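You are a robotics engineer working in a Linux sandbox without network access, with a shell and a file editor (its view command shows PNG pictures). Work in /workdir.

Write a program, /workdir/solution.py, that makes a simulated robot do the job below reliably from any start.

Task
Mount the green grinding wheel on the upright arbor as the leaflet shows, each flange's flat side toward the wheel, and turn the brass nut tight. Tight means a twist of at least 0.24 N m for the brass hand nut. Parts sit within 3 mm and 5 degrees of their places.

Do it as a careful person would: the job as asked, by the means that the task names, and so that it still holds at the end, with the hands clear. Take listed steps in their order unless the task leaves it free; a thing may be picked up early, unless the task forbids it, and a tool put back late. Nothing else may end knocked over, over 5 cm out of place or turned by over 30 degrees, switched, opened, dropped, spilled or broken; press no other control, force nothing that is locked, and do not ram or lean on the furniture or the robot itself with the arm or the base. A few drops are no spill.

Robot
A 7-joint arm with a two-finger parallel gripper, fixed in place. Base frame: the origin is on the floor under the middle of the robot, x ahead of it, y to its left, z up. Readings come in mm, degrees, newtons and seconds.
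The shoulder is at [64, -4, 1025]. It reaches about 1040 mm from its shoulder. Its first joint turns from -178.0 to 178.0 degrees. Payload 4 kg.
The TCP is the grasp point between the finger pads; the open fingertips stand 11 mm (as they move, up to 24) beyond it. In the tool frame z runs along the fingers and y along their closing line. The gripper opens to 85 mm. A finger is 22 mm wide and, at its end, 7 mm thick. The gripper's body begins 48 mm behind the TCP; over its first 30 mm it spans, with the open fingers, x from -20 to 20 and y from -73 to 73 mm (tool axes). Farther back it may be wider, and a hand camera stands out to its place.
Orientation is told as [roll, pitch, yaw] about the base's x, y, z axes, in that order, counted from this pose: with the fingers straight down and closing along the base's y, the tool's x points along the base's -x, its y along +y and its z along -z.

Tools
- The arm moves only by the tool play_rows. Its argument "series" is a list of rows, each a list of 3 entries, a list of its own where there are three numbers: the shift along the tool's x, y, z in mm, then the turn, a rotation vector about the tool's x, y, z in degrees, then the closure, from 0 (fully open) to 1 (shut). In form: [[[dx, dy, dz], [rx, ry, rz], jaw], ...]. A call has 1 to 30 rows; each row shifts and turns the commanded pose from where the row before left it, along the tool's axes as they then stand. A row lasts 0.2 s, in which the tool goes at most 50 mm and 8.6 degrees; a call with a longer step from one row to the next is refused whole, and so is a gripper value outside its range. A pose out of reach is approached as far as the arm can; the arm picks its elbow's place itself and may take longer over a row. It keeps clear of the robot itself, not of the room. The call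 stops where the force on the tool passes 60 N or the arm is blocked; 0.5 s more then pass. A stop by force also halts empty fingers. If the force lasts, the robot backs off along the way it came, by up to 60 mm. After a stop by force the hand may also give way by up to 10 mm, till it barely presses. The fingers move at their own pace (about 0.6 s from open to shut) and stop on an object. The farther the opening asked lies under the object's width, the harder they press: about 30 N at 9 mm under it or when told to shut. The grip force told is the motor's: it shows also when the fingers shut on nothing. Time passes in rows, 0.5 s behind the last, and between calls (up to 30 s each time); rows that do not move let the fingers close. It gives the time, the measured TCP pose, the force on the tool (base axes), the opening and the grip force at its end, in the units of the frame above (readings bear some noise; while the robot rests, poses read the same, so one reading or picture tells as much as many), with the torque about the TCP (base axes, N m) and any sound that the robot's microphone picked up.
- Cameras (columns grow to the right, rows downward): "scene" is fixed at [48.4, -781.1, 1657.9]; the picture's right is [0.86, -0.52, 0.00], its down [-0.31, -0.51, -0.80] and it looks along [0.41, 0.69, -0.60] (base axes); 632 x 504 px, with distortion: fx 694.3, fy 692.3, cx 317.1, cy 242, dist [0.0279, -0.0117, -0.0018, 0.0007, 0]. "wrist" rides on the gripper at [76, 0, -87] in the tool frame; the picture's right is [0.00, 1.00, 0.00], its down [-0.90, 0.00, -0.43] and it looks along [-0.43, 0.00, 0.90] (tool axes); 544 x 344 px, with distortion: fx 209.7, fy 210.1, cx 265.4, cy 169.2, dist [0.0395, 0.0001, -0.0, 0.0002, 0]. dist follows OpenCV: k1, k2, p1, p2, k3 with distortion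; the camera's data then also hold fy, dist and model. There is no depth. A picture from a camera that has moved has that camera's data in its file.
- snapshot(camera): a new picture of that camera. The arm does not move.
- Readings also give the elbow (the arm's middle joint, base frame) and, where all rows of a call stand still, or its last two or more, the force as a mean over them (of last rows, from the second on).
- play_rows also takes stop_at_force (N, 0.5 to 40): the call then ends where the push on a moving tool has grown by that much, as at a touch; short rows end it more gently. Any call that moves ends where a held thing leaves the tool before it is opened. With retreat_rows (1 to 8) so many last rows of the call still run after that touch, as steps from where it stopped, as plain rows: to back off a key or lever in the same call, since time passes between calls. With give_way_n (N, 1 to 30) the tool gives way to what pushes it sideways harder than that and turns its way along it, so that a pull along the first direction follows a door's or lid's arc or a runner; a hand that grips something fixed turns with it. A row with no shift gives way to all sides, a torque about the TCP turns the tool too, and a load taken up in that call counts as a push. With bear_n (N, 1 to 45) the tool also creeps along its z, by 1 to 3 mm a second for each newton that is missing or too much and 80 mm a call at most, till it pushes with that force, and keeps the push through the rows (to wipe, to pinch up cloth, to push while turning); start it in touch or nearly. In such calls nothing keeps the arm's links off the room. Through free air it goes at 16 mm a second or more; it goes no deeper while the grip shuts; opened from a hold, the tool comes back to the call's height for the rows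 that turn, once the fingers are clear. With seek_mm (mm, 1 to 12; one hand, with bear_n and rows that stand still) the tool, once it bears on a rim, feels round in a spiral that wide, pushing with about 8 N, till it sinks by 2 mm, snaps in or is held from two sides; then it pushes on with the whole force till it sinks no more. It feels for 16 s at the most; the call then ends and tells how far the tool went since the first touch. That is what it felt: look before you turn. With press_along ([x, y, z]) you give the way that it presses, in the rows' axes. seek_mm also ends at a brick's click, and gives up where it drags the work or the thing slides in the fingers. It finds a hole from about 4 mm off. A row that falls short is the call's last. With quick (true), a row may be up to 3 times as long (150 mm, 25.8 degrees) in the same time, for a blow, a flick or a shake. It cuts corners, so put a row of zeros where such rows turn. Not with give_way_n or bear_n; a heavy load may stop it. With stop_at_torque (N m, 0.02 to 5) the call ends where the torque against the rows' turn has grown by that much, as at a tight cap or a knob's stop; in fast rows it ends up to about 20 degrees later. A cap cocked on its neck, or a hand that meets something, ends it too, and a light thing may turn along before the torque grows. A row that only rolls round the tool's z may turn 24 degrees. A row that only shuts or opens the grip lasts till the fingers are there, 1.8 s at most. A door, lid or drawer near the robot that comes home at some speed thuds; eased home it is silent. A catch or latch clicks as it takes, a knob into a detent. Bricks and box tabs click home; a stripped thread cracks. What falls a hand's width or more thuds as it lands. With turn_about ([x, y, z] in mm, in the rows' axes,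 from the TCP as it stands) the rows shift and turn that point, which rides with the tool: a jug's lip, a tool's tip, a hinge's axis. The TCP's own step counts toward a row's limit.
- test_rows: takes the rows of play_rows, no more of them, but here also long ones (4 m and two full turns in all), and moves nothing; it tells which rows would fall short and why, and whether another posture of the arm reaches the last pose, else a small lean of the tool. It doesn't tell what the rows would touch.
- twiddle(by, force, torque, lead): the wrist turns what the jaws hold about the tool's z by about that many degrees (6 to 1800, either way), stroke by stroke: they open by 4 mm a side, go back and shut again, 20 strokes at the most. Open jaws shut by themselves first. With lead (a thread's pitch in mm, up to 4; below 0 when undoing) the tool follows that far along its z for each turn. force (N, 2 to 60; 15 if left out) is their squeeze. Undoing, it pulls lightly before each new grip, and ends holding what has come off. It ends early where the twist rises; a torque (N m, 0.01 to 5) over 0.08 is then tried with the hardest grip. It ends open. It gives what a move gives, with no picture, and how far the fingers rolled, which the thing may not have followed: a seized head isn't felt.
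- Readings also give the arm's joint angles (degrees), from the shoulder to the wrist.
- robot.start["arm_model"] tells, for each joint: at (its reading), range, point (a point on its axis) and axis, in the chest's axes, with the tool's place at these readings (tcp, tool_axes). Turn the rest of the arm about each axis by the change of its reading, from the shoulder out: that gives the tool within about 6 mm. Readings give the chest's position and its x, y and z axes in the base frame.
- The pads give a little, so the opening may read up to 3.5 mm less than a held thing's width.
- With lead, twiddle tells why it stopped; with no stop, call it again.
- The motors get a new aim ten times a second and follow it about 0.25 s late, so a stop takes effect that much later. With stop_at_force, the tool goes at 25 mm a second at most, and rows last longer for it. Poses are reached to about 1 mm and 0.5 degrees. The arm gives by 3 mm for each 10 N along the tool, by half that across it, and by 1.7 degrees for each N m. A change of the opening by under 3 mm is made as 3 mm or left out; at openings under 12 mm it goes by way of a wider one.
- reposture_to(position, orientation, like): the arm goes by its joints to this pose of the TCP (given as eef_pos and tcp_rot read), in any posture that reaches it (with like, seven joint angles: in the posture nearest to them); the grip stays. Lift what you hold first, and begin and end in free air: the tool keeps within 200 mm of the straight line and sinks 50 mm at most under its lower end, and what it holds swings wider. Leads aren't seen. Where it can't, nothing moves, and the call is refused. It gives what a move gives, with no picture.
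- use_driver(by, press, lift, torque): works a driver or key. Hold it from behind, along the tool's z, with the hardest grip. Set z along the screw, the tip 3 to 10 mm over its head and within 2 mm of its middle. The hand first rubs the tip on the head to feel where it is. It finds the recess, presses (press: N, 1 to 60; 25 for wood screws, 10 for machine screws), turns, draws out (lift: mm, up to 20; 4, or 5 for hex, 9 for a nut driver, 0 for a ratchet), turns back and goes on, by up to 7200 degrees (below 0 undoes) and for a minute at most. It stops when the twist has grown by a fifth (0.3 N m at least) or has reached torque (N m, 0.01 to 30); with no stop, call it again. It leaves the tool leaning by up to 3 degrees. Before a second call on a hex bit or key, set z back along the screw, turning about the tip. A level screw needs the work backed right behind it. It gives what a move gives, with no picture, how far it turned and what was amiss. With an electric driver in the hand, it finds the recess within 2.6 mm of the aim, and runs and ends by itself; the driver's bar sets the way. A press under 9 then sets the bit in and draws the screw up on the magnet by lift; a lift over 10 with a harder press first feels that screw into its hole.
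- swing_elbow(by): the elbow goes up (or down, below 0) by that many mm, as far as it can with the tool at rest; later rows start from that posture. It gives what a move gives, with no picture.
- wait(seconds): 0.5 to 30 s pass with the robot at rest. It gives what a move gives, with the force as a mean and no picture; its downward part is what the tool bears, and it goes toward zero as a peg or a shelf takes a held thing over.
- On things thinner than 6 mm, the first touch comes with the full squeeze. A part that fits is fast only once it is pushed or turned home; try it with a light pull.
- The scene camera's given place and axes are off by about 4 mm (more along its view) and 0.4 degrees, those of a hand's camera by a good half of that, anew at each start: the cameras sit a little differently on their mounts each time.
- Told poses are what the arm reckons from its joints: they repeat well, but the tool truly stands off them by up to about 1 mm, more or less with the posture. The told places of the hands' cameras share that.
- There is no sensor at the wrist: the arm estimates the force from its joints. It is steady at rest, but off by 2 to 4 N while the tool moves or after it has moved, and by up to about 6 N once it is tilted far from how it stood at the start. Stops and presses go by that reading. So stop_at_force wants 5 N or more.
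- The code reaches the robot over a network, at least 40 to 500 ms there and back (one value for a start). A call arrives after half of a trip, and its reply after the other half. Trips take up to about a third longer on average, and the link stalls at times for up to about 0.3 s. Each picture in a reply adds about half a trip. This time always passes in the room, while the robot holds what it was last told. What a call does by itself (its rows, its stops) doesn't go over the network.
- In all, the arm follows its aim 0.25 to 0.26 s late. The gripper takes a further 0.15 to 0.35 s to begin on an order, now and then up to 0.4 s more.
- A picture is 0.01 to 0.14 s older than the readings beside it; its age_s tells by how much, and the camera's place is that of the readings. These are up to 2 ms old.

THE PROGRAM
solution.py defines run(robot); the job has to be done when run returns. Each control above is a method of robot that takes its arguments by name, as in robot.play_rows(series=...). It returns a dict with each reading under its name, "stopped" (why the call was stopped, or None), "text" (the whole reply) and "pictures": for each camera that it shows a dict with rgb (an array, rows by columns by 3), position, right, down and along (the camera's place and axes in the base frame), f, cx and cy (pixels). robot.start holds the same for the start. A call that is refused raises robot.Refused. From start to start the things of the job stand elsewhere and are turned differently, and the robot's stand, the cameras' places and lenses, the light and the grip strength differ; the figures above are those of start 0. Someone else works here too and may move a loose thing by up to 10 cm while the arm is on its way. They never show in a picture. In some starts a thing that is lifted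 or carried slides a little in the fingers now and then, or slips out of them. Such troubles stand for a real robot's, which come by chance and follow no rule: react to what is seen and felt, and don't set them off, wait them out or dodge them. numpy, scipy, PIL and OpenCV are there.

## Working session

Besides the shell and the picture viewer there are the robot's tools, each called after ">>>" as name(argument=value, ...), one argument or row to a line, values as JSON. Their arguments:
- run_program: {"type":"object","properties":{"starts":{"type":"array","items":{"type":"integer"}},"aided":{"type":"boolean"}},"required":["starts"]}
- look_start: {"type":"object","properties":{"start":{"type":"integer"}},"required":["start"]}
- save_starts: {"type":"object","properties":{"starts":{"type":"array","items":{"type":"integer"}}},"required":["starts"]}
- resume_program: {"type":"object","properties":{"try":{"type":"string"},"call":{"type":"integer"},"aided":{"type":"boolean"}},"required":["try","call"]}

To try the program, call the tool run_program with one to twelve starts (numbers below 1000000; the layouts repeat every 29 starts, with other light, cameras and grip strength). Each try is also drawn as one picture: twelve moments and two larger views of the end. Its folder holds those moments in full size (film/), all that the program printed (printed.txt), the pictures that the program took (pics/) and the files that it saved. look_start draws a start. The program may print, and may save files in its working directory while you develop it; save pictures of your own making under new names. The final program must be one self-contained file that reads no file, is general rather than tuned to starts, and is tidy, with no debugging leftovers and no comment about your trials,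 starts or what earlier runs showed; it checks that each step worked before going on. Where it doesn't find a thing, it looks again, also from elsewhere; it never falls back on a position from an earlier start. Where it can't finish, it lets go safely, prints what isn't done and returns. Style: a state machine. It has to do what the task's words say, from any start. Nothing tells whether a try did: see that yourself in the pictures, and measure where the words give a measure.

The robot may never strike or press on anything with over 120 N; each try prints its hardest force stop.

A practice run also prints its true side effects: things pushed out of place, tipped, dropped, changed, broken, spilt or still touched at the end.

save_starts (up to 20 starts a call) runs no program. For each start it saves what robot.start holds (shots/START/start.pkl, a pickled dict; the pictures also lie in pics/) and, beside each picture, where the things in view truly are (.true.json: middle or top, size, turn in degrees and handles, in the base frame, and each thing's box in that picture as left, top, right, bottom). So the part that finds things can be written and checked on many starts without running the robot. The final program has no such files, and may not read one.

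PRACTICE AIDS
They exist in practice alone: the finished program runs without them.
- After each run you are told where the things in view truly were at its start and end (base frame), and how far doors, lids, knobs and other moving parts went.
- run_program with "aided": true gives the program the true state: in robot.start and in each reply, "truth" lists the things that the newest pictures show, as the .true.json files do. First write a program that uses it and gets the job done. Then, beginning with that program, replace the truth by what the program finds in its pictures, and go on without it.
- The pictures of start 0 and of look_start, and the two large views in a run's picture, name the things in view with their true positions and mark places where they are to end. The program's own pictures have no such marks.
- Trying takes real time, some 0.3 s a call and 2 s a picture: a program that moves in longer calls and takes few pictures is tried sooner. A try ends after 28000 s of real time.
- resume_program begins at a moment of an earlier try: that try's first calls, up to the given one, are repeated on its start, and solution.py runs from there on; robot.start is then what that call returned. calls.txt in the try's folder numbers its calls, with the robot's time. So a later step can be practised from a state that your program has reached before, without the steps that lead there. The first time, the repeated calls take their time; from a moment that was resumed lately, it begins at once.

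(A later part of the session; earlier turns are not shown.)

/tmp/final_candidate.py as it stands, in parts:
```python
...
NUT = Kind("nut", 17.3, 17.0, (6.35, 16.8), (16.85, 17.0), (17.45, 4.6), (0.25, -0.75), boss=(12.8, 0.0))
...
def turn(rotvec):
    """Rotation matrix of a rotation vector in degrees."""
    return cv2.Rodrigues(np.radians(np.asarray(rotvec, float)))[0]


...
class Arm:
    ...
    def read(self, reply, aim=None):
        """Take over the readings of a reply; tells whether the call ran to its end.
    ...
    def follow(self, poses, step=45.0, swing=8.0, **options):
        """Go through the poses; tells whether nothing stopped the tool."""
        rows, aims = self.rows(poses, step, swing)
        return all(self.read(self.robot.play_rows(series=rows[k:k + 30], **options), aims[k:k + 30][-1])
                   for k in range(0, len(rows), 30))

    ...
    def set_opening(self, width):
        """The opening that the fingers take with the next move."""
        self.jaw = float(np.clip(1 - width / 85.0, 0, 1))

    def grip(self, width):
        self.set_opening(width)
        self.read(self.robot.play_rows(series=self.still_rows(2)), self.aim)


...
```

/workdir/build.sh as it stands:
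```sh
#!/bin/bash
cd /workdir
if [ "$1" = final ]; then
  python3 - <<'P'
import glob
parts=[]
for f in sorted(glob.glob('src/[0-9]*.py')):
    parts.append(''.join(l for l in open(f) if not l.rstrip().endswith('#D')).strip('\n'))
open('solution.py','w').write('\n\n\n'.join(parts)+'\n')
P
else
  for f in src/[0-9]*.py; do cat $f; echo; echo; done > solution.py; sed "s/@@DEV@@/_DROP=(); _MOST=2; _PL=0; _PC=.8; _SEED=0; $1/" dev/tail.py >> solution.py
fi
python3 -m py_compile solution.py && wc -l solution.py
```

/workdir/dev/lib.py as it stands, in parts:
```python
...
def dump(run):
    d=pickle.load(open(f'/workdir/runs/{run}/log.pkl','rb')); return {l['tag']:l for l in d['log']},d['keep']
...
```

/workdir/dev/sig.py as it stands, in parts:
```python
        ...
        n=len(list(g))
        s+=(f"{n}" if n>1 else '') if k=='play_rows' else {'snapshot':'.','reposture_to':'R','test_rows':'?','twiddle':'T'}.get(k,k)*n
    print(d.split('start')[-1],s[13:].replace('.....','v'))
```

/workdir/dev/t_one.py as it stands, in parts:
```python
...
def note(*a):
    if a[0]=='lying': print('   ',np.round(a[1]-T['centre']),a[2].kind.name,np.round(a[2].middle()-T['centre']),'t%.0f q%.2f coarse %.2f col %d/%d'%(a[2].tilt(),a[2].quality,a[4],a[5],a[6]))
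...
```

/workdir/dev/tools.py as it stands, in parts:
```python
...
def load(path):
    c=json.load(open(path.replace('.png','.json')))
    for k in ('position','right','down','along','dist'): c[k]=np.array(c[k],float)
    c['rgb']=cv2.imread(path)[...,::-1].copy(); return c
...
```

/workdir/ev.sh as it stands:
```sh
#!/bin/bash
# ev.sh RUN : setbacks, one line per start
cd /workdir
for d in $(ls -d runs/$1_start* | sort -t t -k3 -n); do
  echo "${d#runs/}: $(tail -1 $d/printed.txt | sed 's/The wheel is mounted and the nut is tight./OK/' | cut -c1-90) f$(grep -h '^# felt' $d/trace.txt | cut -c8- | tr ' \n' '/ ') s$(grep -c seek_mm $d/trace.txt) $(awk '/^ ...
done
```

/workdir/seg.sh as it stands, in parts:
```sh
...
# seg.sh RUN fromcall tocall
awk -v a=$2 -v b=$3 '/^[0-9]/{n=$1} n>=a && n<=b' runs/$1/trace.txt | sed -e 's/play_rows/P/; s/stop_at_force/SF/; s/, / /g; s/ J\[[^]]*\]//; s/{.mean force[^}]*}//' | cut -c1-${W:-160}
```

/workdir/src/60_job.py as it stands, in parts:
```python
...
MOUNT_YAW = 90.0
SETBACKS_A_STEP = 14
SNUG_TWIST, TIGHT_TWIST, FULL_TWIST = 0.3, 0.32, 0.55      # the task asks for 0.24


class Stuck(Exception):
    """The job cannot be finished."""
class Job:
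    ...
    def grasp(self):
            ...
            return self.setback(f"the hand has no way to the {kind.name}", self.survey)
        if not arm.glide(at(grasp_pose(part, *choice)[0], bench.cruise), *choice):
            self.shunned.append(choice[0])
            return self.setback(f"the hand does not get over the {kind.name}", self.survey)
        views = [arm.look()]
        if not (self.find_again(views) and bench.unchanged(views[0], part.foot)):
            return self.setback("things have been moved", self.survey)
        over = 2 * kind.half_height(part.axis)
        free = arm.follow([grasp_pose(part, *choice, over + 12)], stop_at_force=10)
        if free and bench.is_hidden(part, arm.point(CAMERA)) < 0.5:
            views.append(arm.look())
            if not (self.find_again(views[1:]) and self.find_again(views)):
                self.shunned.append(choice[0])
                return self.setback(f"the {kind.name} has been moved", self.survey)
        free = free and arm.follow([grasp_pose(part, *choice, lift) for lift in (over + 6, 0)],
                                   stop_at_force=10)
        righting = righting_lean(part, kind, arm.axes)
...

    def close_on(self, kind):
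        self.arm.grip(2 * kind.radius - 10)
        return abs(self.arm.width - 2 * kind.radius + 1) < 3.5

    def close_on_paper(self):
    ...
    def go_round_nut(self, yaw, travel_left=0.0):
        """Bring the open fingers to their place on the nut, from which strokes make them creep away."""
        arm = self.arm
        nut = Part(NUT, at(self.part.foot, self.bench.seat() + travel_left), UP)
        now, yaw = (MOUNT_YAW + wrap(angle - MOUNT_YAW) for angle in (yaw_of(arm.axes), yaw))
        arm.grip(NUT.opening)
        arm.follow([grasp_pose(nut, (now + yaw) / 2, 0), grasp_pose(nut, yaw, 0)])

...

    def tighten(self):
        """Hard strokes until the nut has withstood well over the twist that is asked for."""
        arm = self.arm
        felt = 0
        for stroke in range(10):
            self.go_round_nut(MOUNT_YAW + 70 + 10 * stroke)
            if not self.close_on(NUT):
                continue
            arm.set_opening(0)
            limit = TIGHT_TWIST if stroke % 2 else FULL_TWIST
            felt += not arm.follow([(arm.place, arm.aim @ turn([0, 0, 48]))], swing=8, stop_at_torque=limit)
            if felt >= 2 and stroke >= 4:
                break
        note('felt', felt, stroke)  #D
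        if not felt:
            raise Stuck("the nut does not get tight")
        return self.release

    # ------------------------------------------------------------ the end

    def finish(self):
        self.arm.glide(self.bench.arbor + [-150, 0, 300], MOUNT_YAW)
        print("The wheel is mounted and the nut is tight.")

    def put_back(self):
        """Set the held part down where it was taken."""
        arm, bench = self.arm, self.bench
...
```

```bash
cd /workdir; n=$(grep -n "STATE screw" runs/018_start18/trace.txt | head -1 | cut -d: -f1); tail -n +$n runs/018_start18/trace.txt | grep -v "^ *truth" | sed -e 's/play_rows/P/; s/stop_at_force/SF/; s/, / /g; s/ J\[[^]]*\]//; s/{.mean force[^}]*}//; s/ F\[[^]]*\]//' | cut -c1-200 | head -40
```

```text
# STATE screw
184 twiddle 0 {'by': 720.0 'force': 20 'torque': 0.3 'lead': 1.75} t395.1 p[684.8 230.1 872.0] r[-0.2 -0.6 90.1] w52.7 g0.1 
185 twiddle 0 {'by': 720.0 'force': 20 'torque': 0.3 'lead': 1.75} t455.7 p[684.8 230.5 869.3] r[-0.9 -0.2 90.0] w52.4 g0.1 
186 twiddle 0 {'by': 720.0 'force': 20 'torque': 0.3 'lead': 1.75} t515.2 p[684.6 229.6 866.5] r[-1.3 0.1 90.1] w51.3 g0.0 
187 twiddle 0 {'by': 320.0 'force': 20 'torque': 0.3 'lead': 1.75} t527.3 p[684.8 229.8 866.8] r[-0.8 -0.2 82.1] w51.3 g0.0 {'stopped': 'the twist at the wrist rose to the torque asked for' 'mean forc
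# STATE tighten
188 P 2  t528.5 p[684.8 229.8 866.8] r[-0.8 -0.2 82.1] w46.2 g0.1 
189 P 10  t531.2 p[684.4 230.8 867.0] r[-0.3 0.2 159.9] w46.2 g0.1 
190 P 2  t532.6 p[684.0 229.9 866.7] r[-0.2 0.2 159.8] w34.7 g21.3 
191 P 7 {'stop_at_torque': 0.55} t535.2 p[684.6 230.2 867.2] r[-0.1 0.1 112.1] w33.7 g21.8 
192 P 2  t536.6 p[684.6 230.1 867.2] r[-0.1 0.0 112.1] w47.3 g0.0 
193 P 8  t538.9 p[684.9 229.8 867.0] r[0.2 0.1 169.9] w47.3 g0.2 
194 P 2  t540.3 p[684.8 229.8 866.8] r[0.2 0.1 169.9] w34.0 g20.8 
195 P 7 {'stop_at_torque': 0.32} t543.1 p[684.7 229.8 866.8] r[-0.2 0.1 122.1] w34.3 g20.9 
196 P 2  t544.6 p[684.6 230.1 866.7] r[-0.2 0.1 122.1] w47.3 g0.1 
197 P 8  t546.8 p[684.2 230.1 866.5] r[0.0 0.1 179.9] w47.3 g0.0 
198 P 2  t548.8 p[684.3 229.7 866.7] r[0.0 0.2 179.8] w34.3 g20.8 
199 P 7 {'stop_at_torque': 0.55} t551.2 p[684.9 229.8 866.7] r[-0.4 0.1 132.4] w34.3 g20.8 
200 P 2  t552.5 p[684.9 229.8 866.8] r[-0.4 0.1 131.9] w47.3 g0.1 
201 P 8  t554.8 p[684.5 230.1 866.7] r[0.1 0.2 -169.9] w47.3 g0.0 
202 P 2  t556.8 p[684.7 229.8 866.8] r[0.0 0.2 -169.9] w34.3 g20.9 
203 P 7 {'stop_at_torque': 0.32} t558.6 p[684.1 229.9 866.8] r[0.0 0.2 171.0] w33.7 g20.9 {'stopped': 'stopped in row 4: the torque grew by the amount asked; the commanded pose is now the measured one
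204 P 2  t560.0 p[684.0 229.9 866.8] r[-0.1 0.2 171.0] w47.3 g0.1 
205 P 4  t561.6 p[684.5 229.4 865.9] r[-0.1 -0.1 -160.2] w47.3 g0.0 
206 P 2  t563.5 p[684.9 229.7 867.3] r[0.0 -0.1 -160.1] w33.7 g20.7 
207 P 6 {'stop_at_torque': 0.55} t565.4 p[684.0 230.3 867.0] r[0.1 0.0 152.0] w34.7 g20.5 
208 P 2  t566.8 p[684.0 230.3 867.0] r[0.1 0.0 152.0] w47.3 g0.1 
209 P 8  t569.0 p[684.3 229.9 866.0] r[0.1 0.0 -149.9] w47.3 g0.0 
210 P 2  t571.0 p[684.5 229.7 866.7] r[0.1 0.0 -150.0] w34.3 g21.2 
211 P 6 {'stop_at_torque': 0.32} t573.2 p[684.4 230.0 866.6] r[0.1 -0.1 162.2] w34.3 g21.2 
212 P 2  t574.7 p[684.4 230.0 866.7] r[0.0 -0.1 161.6] w46.9 g0.0 
213 P 8  t577.0 p[684.2 230.0 866.6] r[0.1 0.1 -140.1] w46.9 g0.1 
214 P 2  t579.0 p[684.6 229.6 866.6] r[0.1 0.1 -140.2] w34.3 g21.5 
215 P 6 {'stop_at_torque': 0.55} t580.8 p[684.5 229.9 866.6] r[0.0 -0.2 171.7] w33.7 g19.1 
216 P 2  t582.3 p[684.5 229.8 866.7] r[-0.1 -0.1 171.6] w46.2 g0.0 
217 P 8  t584.5 p[684.5 229.9 866.8] r[0.2 0.0 -129.9] w46.2 g0.0 
218 P 2  t586.0 p[684.7 229.7 866.8] r[0.2 0.0 -130.0] w33.7 g20.4 
219 P 6 {'stop_at_torque': 0.32} t586.9 p[684.7 229.6 866.8] r[0.1 0.0 -131.3] w33.7 g20.3 {'stopped': 'stopped in row 2: the torque grew by the amount asked; the commanded pose is now the measured on
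# felt 2 7
# STATE release
```

```bash
cd /workdir; ls -lt dev | head -20; ls -lt *.py /tmp/*.py 2>/dev/null | head; ls runs | grep start89; grep -n "FINGER_ENDS =" -B3 -A3 src/*.py; grep -n "def tip_reach" -A8 src/*.py
```

```text
total 436
-rw-r--r-- 1 agent agent 80652 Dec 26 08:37 final_v2.py
-rw-r--r-- 1 agent agent   516 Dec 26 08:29 sig.py
-rw-r--r-- 1 agent agent  1670 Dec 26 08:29 t_wfit3.py
-rw-r--r-- 1 agent agent  1930 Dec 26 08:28 t_wfit2.py
-rw-r--r-- 1 agent agent   297 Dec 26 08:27 t_wov.py
-rw-r--r-- 1 agent agent  1049 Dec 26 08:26 t_wfit.py
-rw-r--r-- 1 agent agent  1191 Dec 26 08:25 t_wset.py
-rw-r--r-- 1 agent agent   964 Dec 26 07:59 sheet.py
-rw-r--r-- 1 agent agent  1382 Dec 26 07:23 t_mix.py
-rw-r--r-- 1 agent agent   346 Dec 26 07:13 t_lays.py
-rw-r--r-- 1 agent agent   313 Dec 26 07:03 t_wall.py
-rw-r--r-- 1 agent agent  1371 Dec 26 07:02 lay10.pkl
-rw-r--r-- 1 agent agent  1371 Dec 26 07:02 lay17.pkl
-rw-r--r-- 1 agent agent  1371 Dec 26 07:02 lay9.pkl
-rw-r--r-- 1 agent agent  1371 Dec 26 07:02 lay24.pkl
-rw-r--r-- 1 agent agent  1371 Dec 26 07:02 lay27.pkl
-rw-r--r-- 1 agent agent  1371 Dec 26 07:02 lay3.pkl
-rw-r--r-- 1 agent agent  1371 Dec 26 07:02 lay28.pkl
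-rw-r--r-- 1 agent agent  1371 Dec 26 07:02 lay5.pkl
-rw-r--r-- 1 agent agent 86189 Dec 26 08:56 solution.py
-rw-r--r-- 1 agent agent 80652 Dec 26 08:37 /tmp/final_candidate.py
-rw-r--r-- 1 agent agent   259 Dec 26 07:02 /tmp/fix.py
028_start89
029_start89
030_start89
src/50_bench.py-1-# ---------------------------------------------------------------- the work place
src/50_bench.py-2-
src/50_bench.py:3:FINGER_ENDS = {LOWER_FLANGE: 2.5, UPPER_FLANGE: 2.5, BLOTTER: -6.0, BUSH: 5.0, NUT: 4.5,
src/50_bench.py-4-               UPTURNED_NUT: 2.5}      # over the part's underside
src/50_bench.py-5-MOUNT_LEANS, SET_DOWN_LEANS = (-22, 32), (-30, 68)
src/50_bench.py-6-WALL = 368.0               # a wall may stand this far to the left of the arbor
src/10_geometry.py:71:def tip_reach(width):
src/10_geometry.py-72-    """How far the fingertips stand beyond the TCP at this opening."""
src/10_geometry.py-73-    a = knuckle_angle(width)
src/10_geometry.py-74-    return 37 * math.sin(a) + 44 * math.cos(a) - 33
src/10_geometry.py-75-
src/10_geometry.py-76-
src/10_geometry.py-77-def hand_blocks(width):
src/10_geometry.py-78-    """The hand as convex blocks, each given by its corners in the tool's axes."""
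src/10_geometry.py-79-    a, tip, pad = knuckle_angle(width), tip_reach(width), width / 2
```

```bash
cd /workdir; cat runs/030_start89/solution.py | tail -60; cat runs/030_start89/printed.txt | head -40; cat runs/039_start1009/solution.py | tail -40
```

```text
import numpy as np
def run(robot):
    def rows(n, deg, jaw): return [[[0,0,0],[0,0,deg],jaw]]*n
    def nut():
        r = robot.snapshot(camera='wrist')
        return [(t.get('yaw')) for t in r['truth'] if 'nut' in t['name']][:1]
    def show(tag, r): print(tag, r['tcp_rot'][2], 'Tz', r['ft_torque'][2], 'w', r['grip_width'], 'g', r['grip_force'], str(r['stopped'])[:17], nut())
    o = 1 - 46.6/85
    P = robot.play_rows
    print('after twiddle', nut())
    P(series=rows(2, 0, o)); P(series=rows(12, -8, o))
    for lim in (0.24, 0.32, 0.55, 0.55, 0.55, 1.0, 1.0):
        P(series=rows(2, 0, 1))
        r = P(series=rows(6, 8, 1), stop_at_torque=lim); show(f'stroke {lim}', r)
        P(series=rows(2, 0, o)); P(series=rows(5, -8, o))
    P(series=rows(6, 8, o)); P(series=rows(2, 0, 1))
    for k in range(10):
        show('off 6', P(series=rows(1, -6, 1)))
    for k in range(24):
        show('on 3', P(series=rows(1, 3, 1)))
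    P(series=rows(2, 0, o))
after twiddle [52.0]
stroke 0.24 154.7 Tz -0.29 w 33.6 g 24.8 stopped in row 3: [49.0]
stroke 0.32 -178.5 Tz 0.04 w 33.6 g 25.1 stopped in row 4: [48.0]
stroke 0.55 174.0 Tz 0.21 w 34.4 g 24.4 None [47.0]
stroke 0.55 165.6 Tz 0.17 w 34.8 g 25.2 None [47.0]
stroke 0.55 157.3 Tz 0.13 w 34.0 g 24.5 None [47.0]
stroke 1.0 149.9 Tz 0.32 w 33.6 g 22.6 None [46.0]
stroke 1.0 141.8 Tz 0.31 w 34.4 g 24.8 None [46.0]
off 6 139.2 Tz -0.13 w 34.8 g 25.3 None [46.0]
off 6 145.4 Tz 0.15 w 34.4 g 25.0 None [46.0]
off 6 150.9 Tz -0.09 w 33.6 g 24.6 None [46.0]
off 6 156.6 Tz -0.31 w 34.0 g 24.9 None [48.0]
off 6 163.0 Tz -0.22 w 34.0 g 24.6 None [54.0]
off 6 169.1 Tz -0.19 w 34.0 g 25.2 None [60.0]
off 6 175.2 Tz -0.14 w 34.0 g 24.4 None [66.0]
off 6 -178.8 Tz -0.14 w 34.0 g 24.8 None [73.0]
off 6 -172.9 Tz -0.09 w 34.0 g 25.2 None [79.0]
off 6 -166.6 Tz 0.0 w 34.0 g 24.6 None [85.0]
on 3 -169.4 Tz 0.01 w 33.6 g 25.4 None [84.0]
on 3 -172.6 Tz 0.13 w 33.6 g 25.2 None [81.0]
on 3 -175.5 Tz 0.07 w 33.6 g 24.3 None [79.0]
on 3 -178.4 Tz 0.13 w 33.6 g 24.6 None [76.0]
on 3 178.7 Tz 0.1 w 33.6 g 25.0 None [73.0]
on 3 175.7 Tz 0.04 w 33.6 g 25.2 None [70.0]
on 3 172.7 Tz 0.16 w 33.6 g 24.8 None [67.0]
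on 3 169.7 Tz 0.21 w 33.6 g 24.9 None [64.0]
on 3 166.7 Tz 0.25 w 33.6 g 25.1 None [61.0]
on 3 163.9 Tz 0.29 w 33.6 g 24.7 None [59.0]
on 3 160.8 Tz 0.27 w 33.6 g 24.9 None [56.0]
on 3 157.9 Tz 0.26 w 33.6 g 24.6 None [53.0]
on 3 155.0 Tz 0.32 w 33.6 g 25.3 None [51.0]
on 3 152.0 Tz 0.37 w 33.6 g 24.7 None [49.0]
on 3 149.2 Tz 0.37 w 34.0 g 24.6 None [48.0]
on 3 146.0 Tz 0.31 w 34.4 g 24.7 None [48.0]
on 3 143.0 Tz 0.38 w 34.4 g 25.0 None [47.0]
on 3 139.8 Tz 0.19 w 34.8 g 24.4 None [47.0]
on 3 136.7 Tz 0.1 w 34.8 g 24.8 None [47.0]
on 3 134.0 Tz 0.19 w 34.8 g 24.9 None [47.0]
on 3 130.5 Tz 0.14 w 34.4 g 24.9 None [47.0]
on 3 127.6 Tz 0.09 w 34.4 g 24.7 None [47.0]
import numpy as np
def run(robot):
    def rows(n, deg, jaw): return [[[0,0,0],[0,0,deg],jaw]]*n
    def nut():
        r = robot.snapshot(camera='wrist')
        return [(t.get('yaw')) for t in r['truth'] if 'nut' in t['name']][:1]
    def show(tag, r): print(tag, 'Tz', r['ft_torque'][2], 'w', r['grip_width'], 'g', r['grip_force'], nut())
    o = 1 - 46.6/85
    P = robot.play_rows
    print(robot.start['stopped'], robot.start['tcp_rot'], nut())
    P(series=rows(2, 0, o)); show('shut', P(series=rows(2, 0, 1)))
    for k in range(6):
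        show('off 10', P(series=rows(2, -5, 1)))
    for k in range(18):
        show('on 4', P(series=rows(1, 4, 1)))
    P(series=rows(2, 0, o))
```

```bash
cd /workdir; cat > solution.py <<'E'
import numpy as np
def run(robot):
    def rows(n, deg, jaw, dz=0): return [[[0,0,dz],[0,0,deg],jaw]]*n
    def nut():
        r = robot.snapshot(camera='wrist')
        return [(t.get('yaw')) for t in r['truth'] if 'nut' in t['name']][:1]
    o = 1 - 46.6/85
    P = robot.play_rows
    z = robot.start['eef_pos'][2]
    print('start', z, nut())
    for h, shut in ((865, 1-24.6/85), (865, 1), (867, 1), (869, 1), (863, 1), (865, 1), (867, 1), (869, 1)):
        r = P(series=rows(2, 0, o))
        r = P(series=rows(4, -8, o, (r['eef_pos'][2]-h)/4))
        r = P(series=rows(2, 0, shut))
        T, G = [], [r['grip_force']]
        for k in range(16):
            r = P(series=rows(1, 2, 1)); T.append(r['ft_torque'][2]); G.append(r['grip_force'])
        print(h, round(shut,2), r['eef_pos'][2], 'g0', G[0], 'g', round(np.mean(G),1), round(np.std(G),1), 'T', ' '.join(f'{100*t:.0f}' for t in T), nut())
    P(series=rows(2, 0, o))
E
```

```text
(no output)
```

>>> resume_program(
  try="041_start18",
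  call=226,
  aided=true,
)

```text
start 18: the program ran to its end; ended at 799 s after 162 calls; force stops 0; side effects: none; picture: runs/042_start18/film.png
truly, at the start (base frame, mm): wheel flange middle [520.0, 454.0, 746.0], turned -77.0 degrees; paper blotter middle [607.0, 324.0, 758.0], turned -103.0 degrees; reducing bush middle [610.0, 146.0, 749.0], turned 159.0 degrees; green grinding wheel middle [596.0, 2.0, 780.0], turned -95.0 degrees; paper blotter middle [586.0, 236.0, 758.0], turned -103.0 degrees; wheel flange middle [676.0, 435.0, 747.0], turned -130.0 degrees; brass hand nut middle [694.0, 74.0, 748.0], turned 169.0 degrees; blotter rest middle [596.0, 280.0, 751.0], turned -103.0 degrees
truly, at the end (base frame, mm): paper blotter middle [685.0, 229.0, 824.0], turned -92.0 degrees; green grinding wheel middle [684.0, 230.0, 814.0], turned 11.0 degrees; wheel flange middle [685.0, 229.0, 831.0], turned 139.0 degrees; brass hand nut middle [685.0, 230.0, 846.0], turned 152.0 degrees; blotter rest middle [596.0, 280.0, 751.0], turned -103.0 degrees; arbor leaflet middle [912.0, 220.0, 873.0], turned -89.0 degrees; round wooden prop middle [596.0, 1.0, 755.0], turned -95.0 degrees; orange scrap tray middle [620.0, -125.0, 755.0], turned 0.0 degrees
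start 867.6 [158.0]
865 0.71 865.1 g0 19.4 g 18.6 0.7 T 9 2 -16 -7 11 33 23 16 25 30 25 18 15 14 14 6 [157.0]
865 1 865.7 g0 21.7 g 20.9 0.3 T 12 1 19 11 10 32 35 25 32 26 20 23 16 9 22 16 [156.0]
867 1 867.0 g0 20.4 g 20.2 0.5 T 11 4 0 -18 -2 11 21 29 27 26 21 19 10 9 15 23 [155.0]
869 1 868.9 g0 20.9 g 20.9 0.2 T 10 10 10 -2 -2 5 23 40 29 24 29 30 32 17 7 3 [155.0]
863 1 862.0 g0 20.7 g 20.0 0.8 T 10 12 6 -2 -1 -1 15 23 40 39 32 32 25 23 24 22 [154.0]
865 1 865.6 g0 20.7 g 19.9 0.7 T 4 12 5 -3 -1 7 14 28 37 33 31 27 11 21 16 8 [153.0]
867 1 866.6 g0 20.3 g 20.0 0.7 T 5 12 -2 2 -7 -7 -1 29 24 29 15 18 20 17 17 22 [153.0]
869 1 869.0 g0 21.0 g 20.8 0.3 T 17 1 2 -1 -6 2 -8 9 30 14 11 23 22 26 14 14 [152.0]
```

```bash
cd /workdir; cat > solution.py <<'E'
import numpy as np
def run(robot):
    def rows(n, deg, jaw, dz=0): return [[[0,0,dz],[0,0,deg],jaw]]*n
    def nut():
        r = robot.snapshot(camera='wrist')
        return [(t.get('yaw')) for t in r['truth'] if 'nut' in t['name']][:1]
    o = 1 - 46.6/85
    P = robot.play_rows
    z = robot.start['eef_pos'][2]
    print('start', z, nut())
    r = P(series=rows(12, 8, o))
    for deg, n in ((8,6),)*4 + ((24,2),)*4 + ((2,24),)*3 + ((24,4),)*3:
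        r = P(series=rows(2, 0, o))
        r = P(series=rows(8, -(deg*n+7)/8, o, (r['eef_pos'][2]-865.5)/8))
        r = P(series=rows(2, 0, 1))
        g = r['grip_force']
        r = P(series=rows(n, deg, 1), stop_at_torque=0.55)
        print(deg, n, r['eef_pos'], 'g', g, r['grip_force'], str(r['stopped'])[:17], nut())
    P(series=rows(2, 0, o))
E
```

```text
(no output)
```

>>> resume_program(
  try="041_start18",
  call=226,
  aided=true,
)

```text
start 18: the program ran to its end; ended at 783 s after 73 calls; force stops 0; side effects: none; picture: runs/043_start18/film.png
truly, at the start (base frame, mm): wheel flange middle [520.0, 454.0, 746.0], turned -77.0 degrees; paper blotter middle [607.0, 324.0, 758.0], turned -103.0 degrees; reducing bush middle [610.0, 146.0, 749.0], turned 159.0 degrees; green grinding wheel middle [596.0, 2.0, 780.0], turned -95.0 degrees; paper blotter middle [586.0, 236.0, 758.0], turned -103.0 degrees; wheel flange middle [676.0, 435.0, 747.0], turned -130.0 degrees; brass hand nut middle [694.0, 74.0, 748.0], turned 169.0 degrees; blotter rest middle [596.0, 280.0, 751.0], turned -103.0 degrees
truly, at the end (base frame, mm): paper blotter middle [685.0, 229.0, 824.0], turned -91.0 degrees; green grinding wheel middle [684.0, 230.0, 814.0], turned 11.0 degrees; wheel flange middle [685.0, 229.0, 831.0], turned 140.0 degrees; brass hand nut middle [685.0, 230.0, 846.0], turned 154.0 degrees; blotter rest middle [596.0, 280.0, 751.0], turned -103.0 degrees; arbor leaflet middle [912.0, 220.0, 873.0], turned -89.0 degrees; round wooden prop middle [596.0, 1.0, 755.0], turned -95.0 degrees; orange scrap tray middle [620.0, -125.0, 755.0], turned 0.0 degrees
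start 867.6 [158.0]
8 6 [684.5, 229.5, 865.2] g 20.9 21.8 None [158.0]
8 6 [684.5, 229.6, 866.4] g 20.0 20.6 None [158.0]
8 6 [684.8, 230.1, 866.2] g 20.9 20.4 None [157.0]
8 6 [684.8, 229.0, 865.7] g 20.6 20.4 None [157.0]
24 2 [685.0, 230.1, 865.3] g 20.9 20.6 None [157.0]
24 2 [684.9, 229.6, 865.8] g 20.4 20.9 None [157.0]
24 2 [684.9, 230.1, 866.7] g 20.9 20.2 None [156.0]
24 2 [685.1, 229.9, 866.9] g 20.1 18.9 None [156.0]
2 24 [685.0, 230.2, 865.5] g 20.9 21.0 None [156.0]
2 24 [684.8, 230.6, 865.6] g 20.5 20.7 None [155.0]
2 24 [684.5, 230.8, 865.6] g 20.6 20.4 None [154.0]
24 4 [684.3, 231.0, 864.7] g 21.1 20.4 None [154.0]
24 4 [684.5, 230.6, 864.8] g 20.8 20.8 None [154.0]
24 4 [684.4, 231.2, 864.5] g 20.2 20.9 None [154.0]
```

```bash
cd /workdir; cat > solution.py <<'E'
import numpy as np, pickle
def run(robot):
    def rows(n, deg, jaw, dz=0): return [[[0,0,dz],[0,0,deg],jaw]]*n
    def nut():
        r = robot.snapshot(camera='wrist')
        return [(t.get('yaw')) for t in r['truth'] if 'nut' in t['name']][0]
    o = 1 - 46.6/85
    P = robot.play_rows
    r = P(series=rows(2, 0, o))
    r = P(series=rows(4, 0, o, (r['eef_pos'][2]-865.5)/4))
    free = []
    for d in (2,)*8 + (-2,)*8:
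        free.append(P(series=rows(1, d, o))['ft_torque'][2])
    print('free on', np.round(free[:8], 2), 'off', np.round(free[8:], 2))
    P(series=rows(2, 0, 1))
    out = []
    for cycle in range(3):
        for d, n in ((-4, 16), (3, 24)):
            for k in range(n):
                r = P(series=rows(1, d, 1)); out.append((d, r['tcp_rot'][2], r['ft_torque'][2], r['grip_width'], nut()))
    pickle.dump(out, open('out.pkl', 'wb'))
    P(series=rows(2, 0, o))
E
```

```text
(no output)
```

>>> resume_program(
  try="041_start18",
  call=226,
  aided=true,
)

```text
start 18: the program ran to its end; ended at 799 s after 260 calls; force stops 0; side effects: none; picture: runs/044_start18/film.png
truly, at the start (base frame, mm): wheel flange middle [520.0, 454.0, 746.0], turned -77.0 degrees; paper blotter middle [607.0, 324.0, 758.0], turned -103.0 degrees; reducing bush middle [610.0, 146.0, 749.0], turned 159.0 degrees; green grinding wheel middle [596.0, 2.0, 780.0], turned -95.0 degrees; paper blotter middle [586.0, 236.0, 758.0], turned -103.0 degrees; wheel flange middle [676.0, 435.0, 747.0], turned -130.0 degrees; brass hand nut middle [694.0, 74.0, 748.0], turned 169.0 degrees; blotter rest middle [596.0, 280.0, 751.0], turned -103.0 degrees
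truly, at the end (base frame, mm): paper blotter middle [685.0, 229.0, 824.0], turned -91.0 degrees; green grinding wheel middle [684.0, 230.0, 814.0], turned 12.0 degrees; wheel flange middle [685.0, 229.0, 831.0], turned 140.0 degrees; brass hand nut middle [685.0, 230.0, 846.0], turned 162.0 degrees; blotter rest middle [596.0, 280.0, 751.0], turned -103.0 degrees; arbor leaflet middle [912.0, 220.0, 873.0], turned -89.0 degrees; round wooden prop middle [596.0, 1.0, 755.0], turned -95.0 degrees; orange scrap tray middle [620.0, -125.0, 755.0], turned 0.0 degrees
free on [ 0.11  0.18  0.1   0.   -0.09 -0.01  0.07  0.06] off [ 0.   -0.02  0.09  0.14  0.1   0.06 -0.03  0.  ]
```

```bash
cd /workdir; python3 - <<'E'
import pickle, numpy as np
import matplotlib; matplotlib.use('Agg')
E
python3 - <<'E'
import pickle, numpy as np
o = pickle.load(open('/workdir/runs/044_start18/out.pkl','rb'))
for d in (-4,3):
    print(d, ' '.join(f'{y%360:.0f}:{100*t:.0f}' for dd,r,t,w,y in o if dd==d))
E
```

```text
-4 158:-15 158:-8 158:-9 158:9 158:7 159:-20 159:-21 159:-14 160:-10 160:-2 160:-9 160:-6 160:2 161:-17 164:-13 168:-24 161:-22 162:-21 166:-21 170:-12 175:-21 179:-8 183:-1 187:-17 193:-19 197:-12 201:-9 205:0 209:2 213:-5 217:-10 221:-10 163:-3 163:-8 163:-8 165:-36 169:-30 173:-20 177:-9 181:-12 185:0 189:-3 193:-13 197:10 201:8 205:2 210:-6 213:-4
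3 168:13 166:24 163:30 162:33 162:25 162:18 162:19 162:27 161:7 161:7 161:-4 161:-14 161:16 161:22 161:32 161:15 160:22 160:23 160:24 160:13 160:10 160:9 160:14 160:29 219:0 216:1 213:-1 210:5 207:-7 204:3 201:0 198:1 195:9 192:5 189:10 186:6 183:10 180:14 177:7 175:12 172:18 169:17 166:22 164:30 164:30 163:17 163:23 163:21 211:-5 208:-6 205:1 202:-11 199:-4 196:6 193:10 190:5 187:0 184:11 181:22 178:5 175:5 173:10 170:29 167:33 165:31 164:16 163:24 163:8 163:21 163:11 163:12 162:9Traceback (most recent call last):
  File "<stdin>", line 2, in <module>
ModuleNotFoundError: No module named 'matplotlib'
```

```bash
cd /workdir; python3 - <<'E'
p='src/60_job.py'; s=open(p).read()
s=s.replace("""SNUG_TWIST, TIGHT_TWIST, FULL_TWIST = 0.3, 0.32, 0.55      # the task asks for 0.24
""","""SNUG_TWIST = 0.3           # the task asks for 0.24
STROKE_TWISTS = (0.55, 0.32) * 4 + (0.55, 0.29, 0.55, 0.27)    # a weak grip slips before it gets to the higher
""")
s=s.replace('''        """Hard strokes until the nut has withstood well over the twist that is asked for."""
        arm = self.arm
        felt = 0
        for stroke in range(10):
            self.go_round_nut(MOUNT_YAW + 70 + 10 * stroke)
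            if not self.close_on(NUT):
                continue
            arm.set_opening(0)
            limit = TIGHT_TWIST if stroke % 2 else FULL_TWIST
            felt += not arm.follow([(arm.place, arm.aim @ turn([0, 0, 48]))], swing=8, stop_at_torque=limit)
''','''        """Hard strokes until the nut has withstood more than the twist that is asked for."""
        arm = self.arm
        felt = 0
        for stroke, limit in enumerate(STROKE_TWISTS):
            self.go_round_nut(MOUNT_YAW + 70 + 8 * stroke)
            arm.grip(0)
            if self.is_gripped(NUT):
                felt += not arm.follow([(arm.place, arm.aim @ turn([0, 0, 48]))], swing=8, stop_at_torque=limit)
''')
s=s.replace('''    def close_on(self, kind):
        self.arm.grip(2 * kind.radius - 10)
        return abs(self.arm.width - 2 * kind.radius + 1) < 3.5
''','''    def is_gripped(self, kind):
        return abs(self.arm.width - 2 * kind.radius + 1) < 3.5

    def close_on(self, kind):
        self.arm.grip(2 * kind.radius - 10)
        return self.is_gripped(kind)
''')
open(p,'w').write(s)
E
./build.sh; grep -n "TIGHT_TWIST\|FULL_TWIST" solution.py; awk 'length>116' solution.py | grep -v "#D" | head
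```

```text
1756 solution.py
        s._r = r; s.start = r.start; s.Refused = r.Refused; s.n = 0; s.pose = r.start; s.seen = {}; s.drops = {}; s.rng = np.random.default_rng(int(abs(r.start['eef_pos'][0] * 1000 + r.start['joint angles'][0] * 77)) + _SEED)
                    k = max(0, int(s.rng.integers(len(rows))) - 1); jaw = max(0, 1 - (s.pose['grip_width'] + 5) / 85)
                    kw['series'] = ([[r[0], r[1], jaw if i >= k else r[2]] for i, r in enumerate(rows)] + [[[0, 0, 0], [0, 0, 0], jaw]] * 2)[:29] + [[[0, 0, 0], [0, 0, 0], rows[0][2]]]
                    note('DROP', kind, 'lift' if lifting else 'carry', k, len(rows)); s.seen = {k: v[:] for k, v in s.seen.items()}
                            old.append(t['centre']); _T.write(f"    truth {t['name']} {t['centre']} tilt {t.get('tilt')}\n")
                _T.write(f"{s.n} {name} {len(kw.get('series', []))} {o or ''} t{rep['time_s']} p{rep['eef_pos']} r{rep['tcp_rot']} F{rep['force']} w{rep['grip_width']} g{rep['grip_force']} J{[round(j) for j in rep['joint angles']]} {extra or ''}\n")
_BASE = ('time_s', 'eef_pos', 'tcp_rot', 'force', 'ft_torque', 'grip_width', 'grip_force', 'joint angles', 'elbow', "joints allow a turn about the tool's z of", 'chest position', 'chest axes')
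```

>>> run_program(
  starts=[18,51,1011,1009],
  aided=true,
)

```text
start 18: the program ran to its end; ended at 615 s after 224 calls; force stops 0; side effects: none; picture: runs/045_start18/film.png
truly, at the start (base frame, mm): wheel flange middle [520.0, 454.0, 746.0], turned -77.0 degrees; paper blotter middle [607.0, 324.0, 758.0], turned -103.0 degrees; reducing bush middle [610.0, 146.0, 749.0], turned 159.0 degrees; green grinding wheel middle [596.0, 2.0, 780.0], turned -95.0 degrees; paper blotter middle [586.0, 236.0, 758.0], turned -103.0 degrees; wheel flange middle [676.0, 435.0, 747.0], turned -130.0 degrees; brass hand nut middle [694.0, 74.0, 748.0], turned 169.0 degrees; blotter rest middle [596.0, 280.0, 751.0], turned -103.0 degrees
truly, at the end (base frame, mm): paper blotter middle [685.0, 230.0, 824.0], turned -89.0 degrees; green grinding wheel middle [685.0, 231.0, 814.0], turned 13.0 degrees; wheel flange middle [685.0, 230.0, 831.0], turned 142.0 degrees; brass hand nut middle [685.0, 230.0, 846.0], turned 159.0 degrees; blotter rest middle [596.0, 280.0, 751.0], turned -103.0 degrees; round wooden prop middle [596.0, 1.0, 755.0], turned -95.0 degrees; arbor leaflet middle [912.0, 220.0, 873.0], turned -89.0 degrees
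The wheel is mounted and the nut is tight.

start 51: the program ran to its end; ended at 561 s after 210 calls; force stops 0; side effects: none; picture: runs/045_start51/film.png
truly, at the start (base frame, mm): wheel flange middle [591.0, 435.0, 746.0], turned -100.0 degrees; paper blotter middle [457.0, 237.0, 758.0], turned -88.0 degrees; reducing bush middle [583.0, 289.0, 749.0], turned -126.0 degrees; green grinding wheel middle [543.0, 16.0, 780.0], turned -65.0 degrees; paper blotter middle [460.0, 147.0, 758.0], turned -88.0 degrees; wheel flange middle [612.0, 358.0, 747.0], turned -159.0 degrees; brass hand nut middle [526.0, 377.0, 748.0], turned 8.0 degrees
truly, at the end (base frame, mm): paper blotter middle [635.0, 180.0, 824.0], turned -90.0 degrees; green grinding wheel middle [636.0, 180.0, 814.0], turned -65.0 degrees; wheel flange middle [635.0, 180.0, 831.0], turned -179.0 degrees; brass hand nut middle [635.0, 180.0, 846.0], turned -36.0 degrees; blotter rest middle [459.0, 192.0, 751.0], turned -88.0 degrees; round wooden prop middle [544.0, 17.0, 755.0], turned -65.0 degrees; arbor leaflet middle [813.0, 196.0, 873.0], turned -79.0 degrees
The wheel is mounted and the nut is tight.

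start 1011: the program ran to its end; ended at 609 s after 219 calls; force stops 0; side effects: none; picture: runs/045_start1011/film.png
truly, at the start (base frame, mm): wheel flange middle [500.0, 277.0, 746.0], turned -72.0 degrees; paper blotter middle [463.0, 97.0, 758.0], turned -97.0 degrees; reducing bush middle [651.0, 147.0, 749.0], turned -141.0 degrees; green grinding wheel middle [566.0, -181.0, 780.0], turned -56.0 degrees; paper blotter middle [452.0, 8.0, 758.0], turned -97.0 degrees; wheel flange middle [665.0, 230.0, 747.0], turned -78.0 degrees; brass hand nut middle [618.0, -59.0, 748.0], turned 42.0 degrees; round wooden prop middle [566.0, -181.0, 755.0], turned -56.0 degrees; blotter rest middle [457.0, 53.0, 751.0], turned -97.0 degrees
truly, at the end (base frame, mm): paper blotter middle [635.0, 31.0, 824.0], turned -90.0 degrees; green grinding wheel middle [636.0, 30.0, 814.0], turned -53.0 degrees; wheel flange middle [635.0, 30.0, 831.0], turned 35.0 degrees; brass hand nut middle [635.0, 30.0, 846.0], turned 35.0 degrees; blotter rest middle [457.0, 53.0, 751.0], turned -97.0 degrees; round wooden prop middle [566.0, -181.0, 755.0], turned -56.0 degrees
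The wheel is mounted and the nut is tight.

start 1009: the program ran to its end; ended at 555 s after 205 calls; force stops 0; side effects: none; picture: runs/045_start1009/film.png
truly, at the start (base frame, mm): wheel flange middle [584.0, 250.0, 746.0], turned -94.0 degrees; paper blotter middle [538.0, 10.0, 758.0], turned -97.0 degrees; reducing bush middle [620.0, -68.0, 749.0], turned -162.0 degrees; green grinding wheel middle [680.0, -175.0, 780.0], turned -106.0 degrees; paper blotter middle [527.0, -79.0, 758.0], turned -97.0 degrees; wheel flange middle [748.0, 170.0, 747.0], turned 74.0 degrees; brass hand nut middle [541.0, -206.0, 748.0], turned 171.0 degrees; blotter rest middle [533.0, -34.0, 751.0], turned -97.0 degrees; round wooden prop middle [680.0, -175.0, 755.0], turned -106.0 degrees
truly, at the end (base frame, mm): paper blotter middle [685.0, 30.0, 824.0], turned -93.0 degrees; green grinding wheel middle [686.0, 29.0, 814.0], turned -97.0 degrees; wheel flange middle [685.0, 30.0, 831.0], turned 178.0 degrees; brass hand nut middle [685.0, 30.0, 846.0], turned -179.0 degrees; blotter rest middle [533.0, -34.0, 751.0], turned -97.0 degrees; round wooden prop middle [681.0, -176.0, 755.0], turned -106.0 degrees
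The wheel is mounted and the nut is tight.
```

```bash
cd /workdir; ./ev.sh 045; for r in 045_start18 045_start1011; do n=$(grep -n "STATE screw" runs/$r/trace.txt | head -1 | cut -d: -f1); tail -n +$n runs/$r/trace.txt | grep -E "twiddle|torque" | sed -e 's/play_rows/P/; s/stop_at_force/SF/; s/, / /g; s/ J\[[^]]*\]//; s/{.mean force[^}]*}//; s/ F\[[^]]*\]//' | cut -c1-180; done
```

```text
045_start18: OK f2/7  s0 
045_start51: OK f2/5  s0 
045_start1009: OK f5/4  s0 
045_start1011: OK f2/7  s0 
178 twiddle 0 {'by': 720.0 'force': 20 'torque': 0.3 'lead': 1.75} t404.9 p[685.2 229.7 874.4] r[0.5 -0.3 90.0] w52.0 g0.1 
181 twiddle 0 {'by': 720.0 'force': 20 'torque': 0.3 'lead': 1.75} t467.0 p[685.2 229.7 870.0] r[0.6 0.5 90.8] w52.0 g0.2 
184 twiddle 0 {'by': 720.0 'force': 20 'torque': 0.3 'lead': 1.75} t529.2 p[684.8 229.5 866.1] r[-0.1 -0.4 90.0] w52.0 g0.1 
187 twiddle 0 {'by': 320.0 'force': 20 'torque': 0.3 'lead': 1.75} t545.9 p[685.0 229.6 866.6] r[0.2 0.1 114.5] w52.4 g0.0 {'stopped': 'the twist at the wrist rose to the torque as
191 P 6 {'stop_at_torque': 0.55} t553.2 p[685.0 229.5 866.9] r[-0.2 0.1 112.7] w34.0 g19.6 
195 P 6 {'stop_at_torque': 0.32} t560.7 p[685.1 229.6 866.5] r[0.0 0.0 120.2] w34.0 g21.1 
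199 P 7 {'stop_at_torque': 0.55} t569.2 p[685.2 229.3 866.0] r[0.0 0.1 128.2] w34.7 g20.4 
203 P 7 {'stop_at_torque': 0.32} t577.6 p[685.7 229.1 866.9] r[-0.2 0.3 136.2] w34.3 g20.0 
207 P 7 {'stop_at_torque': 0.55} t585.7 p[684.9 230.1 866.5] r[0.2 0.1 144.3] w33.7 g20.3 
211 P 7 {'stop_at_torque': 0.32} t593.5 p[685.2 229.5 867.2] r[-0.5 0.1 171.2] w34.0 g20.4 {'stopped': 'stopped in row 6: the torque grew by the amount asked; the commanded pose is
215 P 7 {'stop_at_torque': 0.55} t600.7 p[685.7 229.8 866.5] r[0.1 -0.1 160.4] w34.7 g20.9 
219 P 7 {'stop_at_torque': 0.32} t607.2 p[684.6 229.6 866.8] r[0.0 -0.2 -159.2] w34.0 g20.2 {'stopped': 'stopped in row 4: the torque grew by the amount asked; the commanded pose i
173 twiddle 0 {'by': 720.0 'force': 20 'torque': 0.3 'lead': 1.75} t400.2 p[634.2 30.8 874.5] r[0.6 0.0 89.7] w51.5 g0.1 
176 twiddle 0 {'by': 720.0 'force': 20 'torque': 0.3 'lead': 1.75} t463.9 p[634.8 30.1 871.5] r[0.5 0.5 89.4] w52.5 g0.2 
179 twiddle 0 {'by': 720.0 'force': 20 'torque': 0.3 'lead': 1.75} t527.1 p[634.4 30.2 867.7] r[-0.1 -0.6 89.7] w51.2 g0.1 
182 twiddle 0 {'by': 320.0 'force': 20 'torque': 0.3 'lead': 1.75} t541.3 p[634.9 30.8 867.1] r[0.1 -0.2 82.7] w51.2 g0.1 {'stopped': 'the twist at the wrist rose to the torque ask
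186 P 6 {'stop_at_torque': 0.55} t548.8 p[634.5 30.8 866.5] r[0.0 0.3 112.3] w33.6 g20.6 
190 P 6 {'stop_at_torque': 0.32} t557.9 p[634.8 30.0 867.0] r[-0.3 0.0 120.1] w34.4 g20.7 
194 P 7 {'stop_at_torque': 0.55} t565.3 p[634.8 30.2 866.7] r[-0.2 -0.1 128.4] w34.7 g21.3 
198 P 7 {'stop_at_torque': 0.32} t573.8 p[634.4 30.7 867.3] r[0.1 -0.2 136.5] w33.9 g19.7 
202 P 7 {'stop_at_torque': 0.55} t581.6 p[634.5 30.4 866.8] r[0.1 -0.2 143.9] w33.9 g19.9 
206 P 7 {'stop_at_torque': 0.32} t587.8 p[634.4 30.3 866.7] r[0.1 -0.1 -160.7] w33.6 g21.2 {'stopped': 'stopped in row 2: the torque grew by the amount asked; the commanded pose is
210 P 6 {'stop_at_torque': 0.55} t594.3 p[634.4 30.4 866.7] r[-0.1 -0.2 159.9] w34.4 g21.0 
214 P 7 {'stop_at_torque': 0.32} t601.5 p[634.1 30.0 867.4] r[-0.2 0.0 -161.3] w33.6 g20.5 {'stopped': 'stopped in row 4: the torque grew by the amount asked; the commanded pose is
```

```bash
cd /workdir; python3 - <<'E'
p='src/60_job.py'; s=open(p).read()
s=s.replace("""SNUG_TWIST = 0.3           # the task asks for 0.24
STROKE_TWISTS = (0.55, 0.32) * 4 + (0.55, 0.29, 0.55, 0.27)    # a weak grip slips before it gets to the higher
""","""SNUG_TWIST, FULL_TWIST = 0.3, 0.55     # the task asks for 0.24
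PROOF_TWISTS = (0.32, 0.32, 0.32, 0.32, 0.3, 0.3, 0.28, 0.27)
""")
a=s.index("    def tighten(self):"); b=s.index("    # ------------------------------------------------------------ the end")
s=s[:a]+'''    def stroke(self, yaw, twist, swing):
        """Turn the nut on with the hardest grip; tells whether it withstood the twist."""
        arm = self.arm
        self.go_round_nut(yaw)
        arm.grip(0)
        turned = arm.place, arm.aim @ turn([0, 0, 48])
        return self.is_gripped(NUT) and not arm.follow([turned], swing=swing, stop_at_torque=twist)

    def tighten(self):
        """Slow strokes up to the full twist. A weak grip slips before that, so other strokes try
        whether the nut withstands more than the twist that is asked for."""
        proved, full = False, 0
        for number, proof in enumerate(PROOF_TWISTS):
            yaw = MOUNT_YAW + 70 + 11 * number
            proved = proved or self.stroke(yaw, proof, 8)
            full += self.stroke(yaw + 5, FULL_TWIST, 2.5)
            if full == 2:
                break
        note('felt', f'{int(proved)}+{full}', number)  #D
        if not (proved or full):
            raise Stuck("the nut does not get tight")
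        return self.release

'''+s[b:]
open(p,'w').write(s)
E
./build.sh; grep -h "stop_at_torque" runs/02[0-9]_*/trace.txt runs/03[0-9]_*/trace.txt 2>/dev/null | wc -l; for d in runs/0{16,17,18,19,20,21,22,23,24,25,26,27}_*; do g=$(grep -h "stop_at_torque" $d/trace.txt 2>/dev/null | grep -o " g[0-9.]*" | tr -d ' g' | sort -n | tail -1); [ -n "$g" ] && echo "$g $d"; done | sort -n | awk '{printf "%s:%s ", $2, $1}' | sed 's/runs\///g' | fold -w 200 | sed -n '1,3p;$p'
```

```text
1763 solution.py
351
021_start51:20.8 016_start19:21.8 018_start18:21.8 021_start56:21.8 019_start37:22.2 019_start15:22.9 021_start53:23.2 027_start75:23.2 016_start15:23.5 020_start45:23.6 019_start24:24.2 021_start55:2
4.9 019_start29:25.0 027_start77:25.0 023_start63:25.3 016_start13:26.0 019_start16:26.0 020_start39:27.2 027_start78:27.4 018_start20:27.8 023_start65:27.8 021_start58:28.0 027_start85:28.2 027_start
80:29.7 016_start17:29.9 019_start30:29.9 023_start70:31.1 021_start59:31.2 025_start68:31.3 021_start54:31.8 020_start48:32.2 018_start22:32.7 018_start28:32.8 026_start73:32.9 018_start21:33.1 020_s
:44.1 027_start81:44.6 027_start86:44.6 018_start25:44.8 020_start41:45.0 020_start42:45.3 
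```

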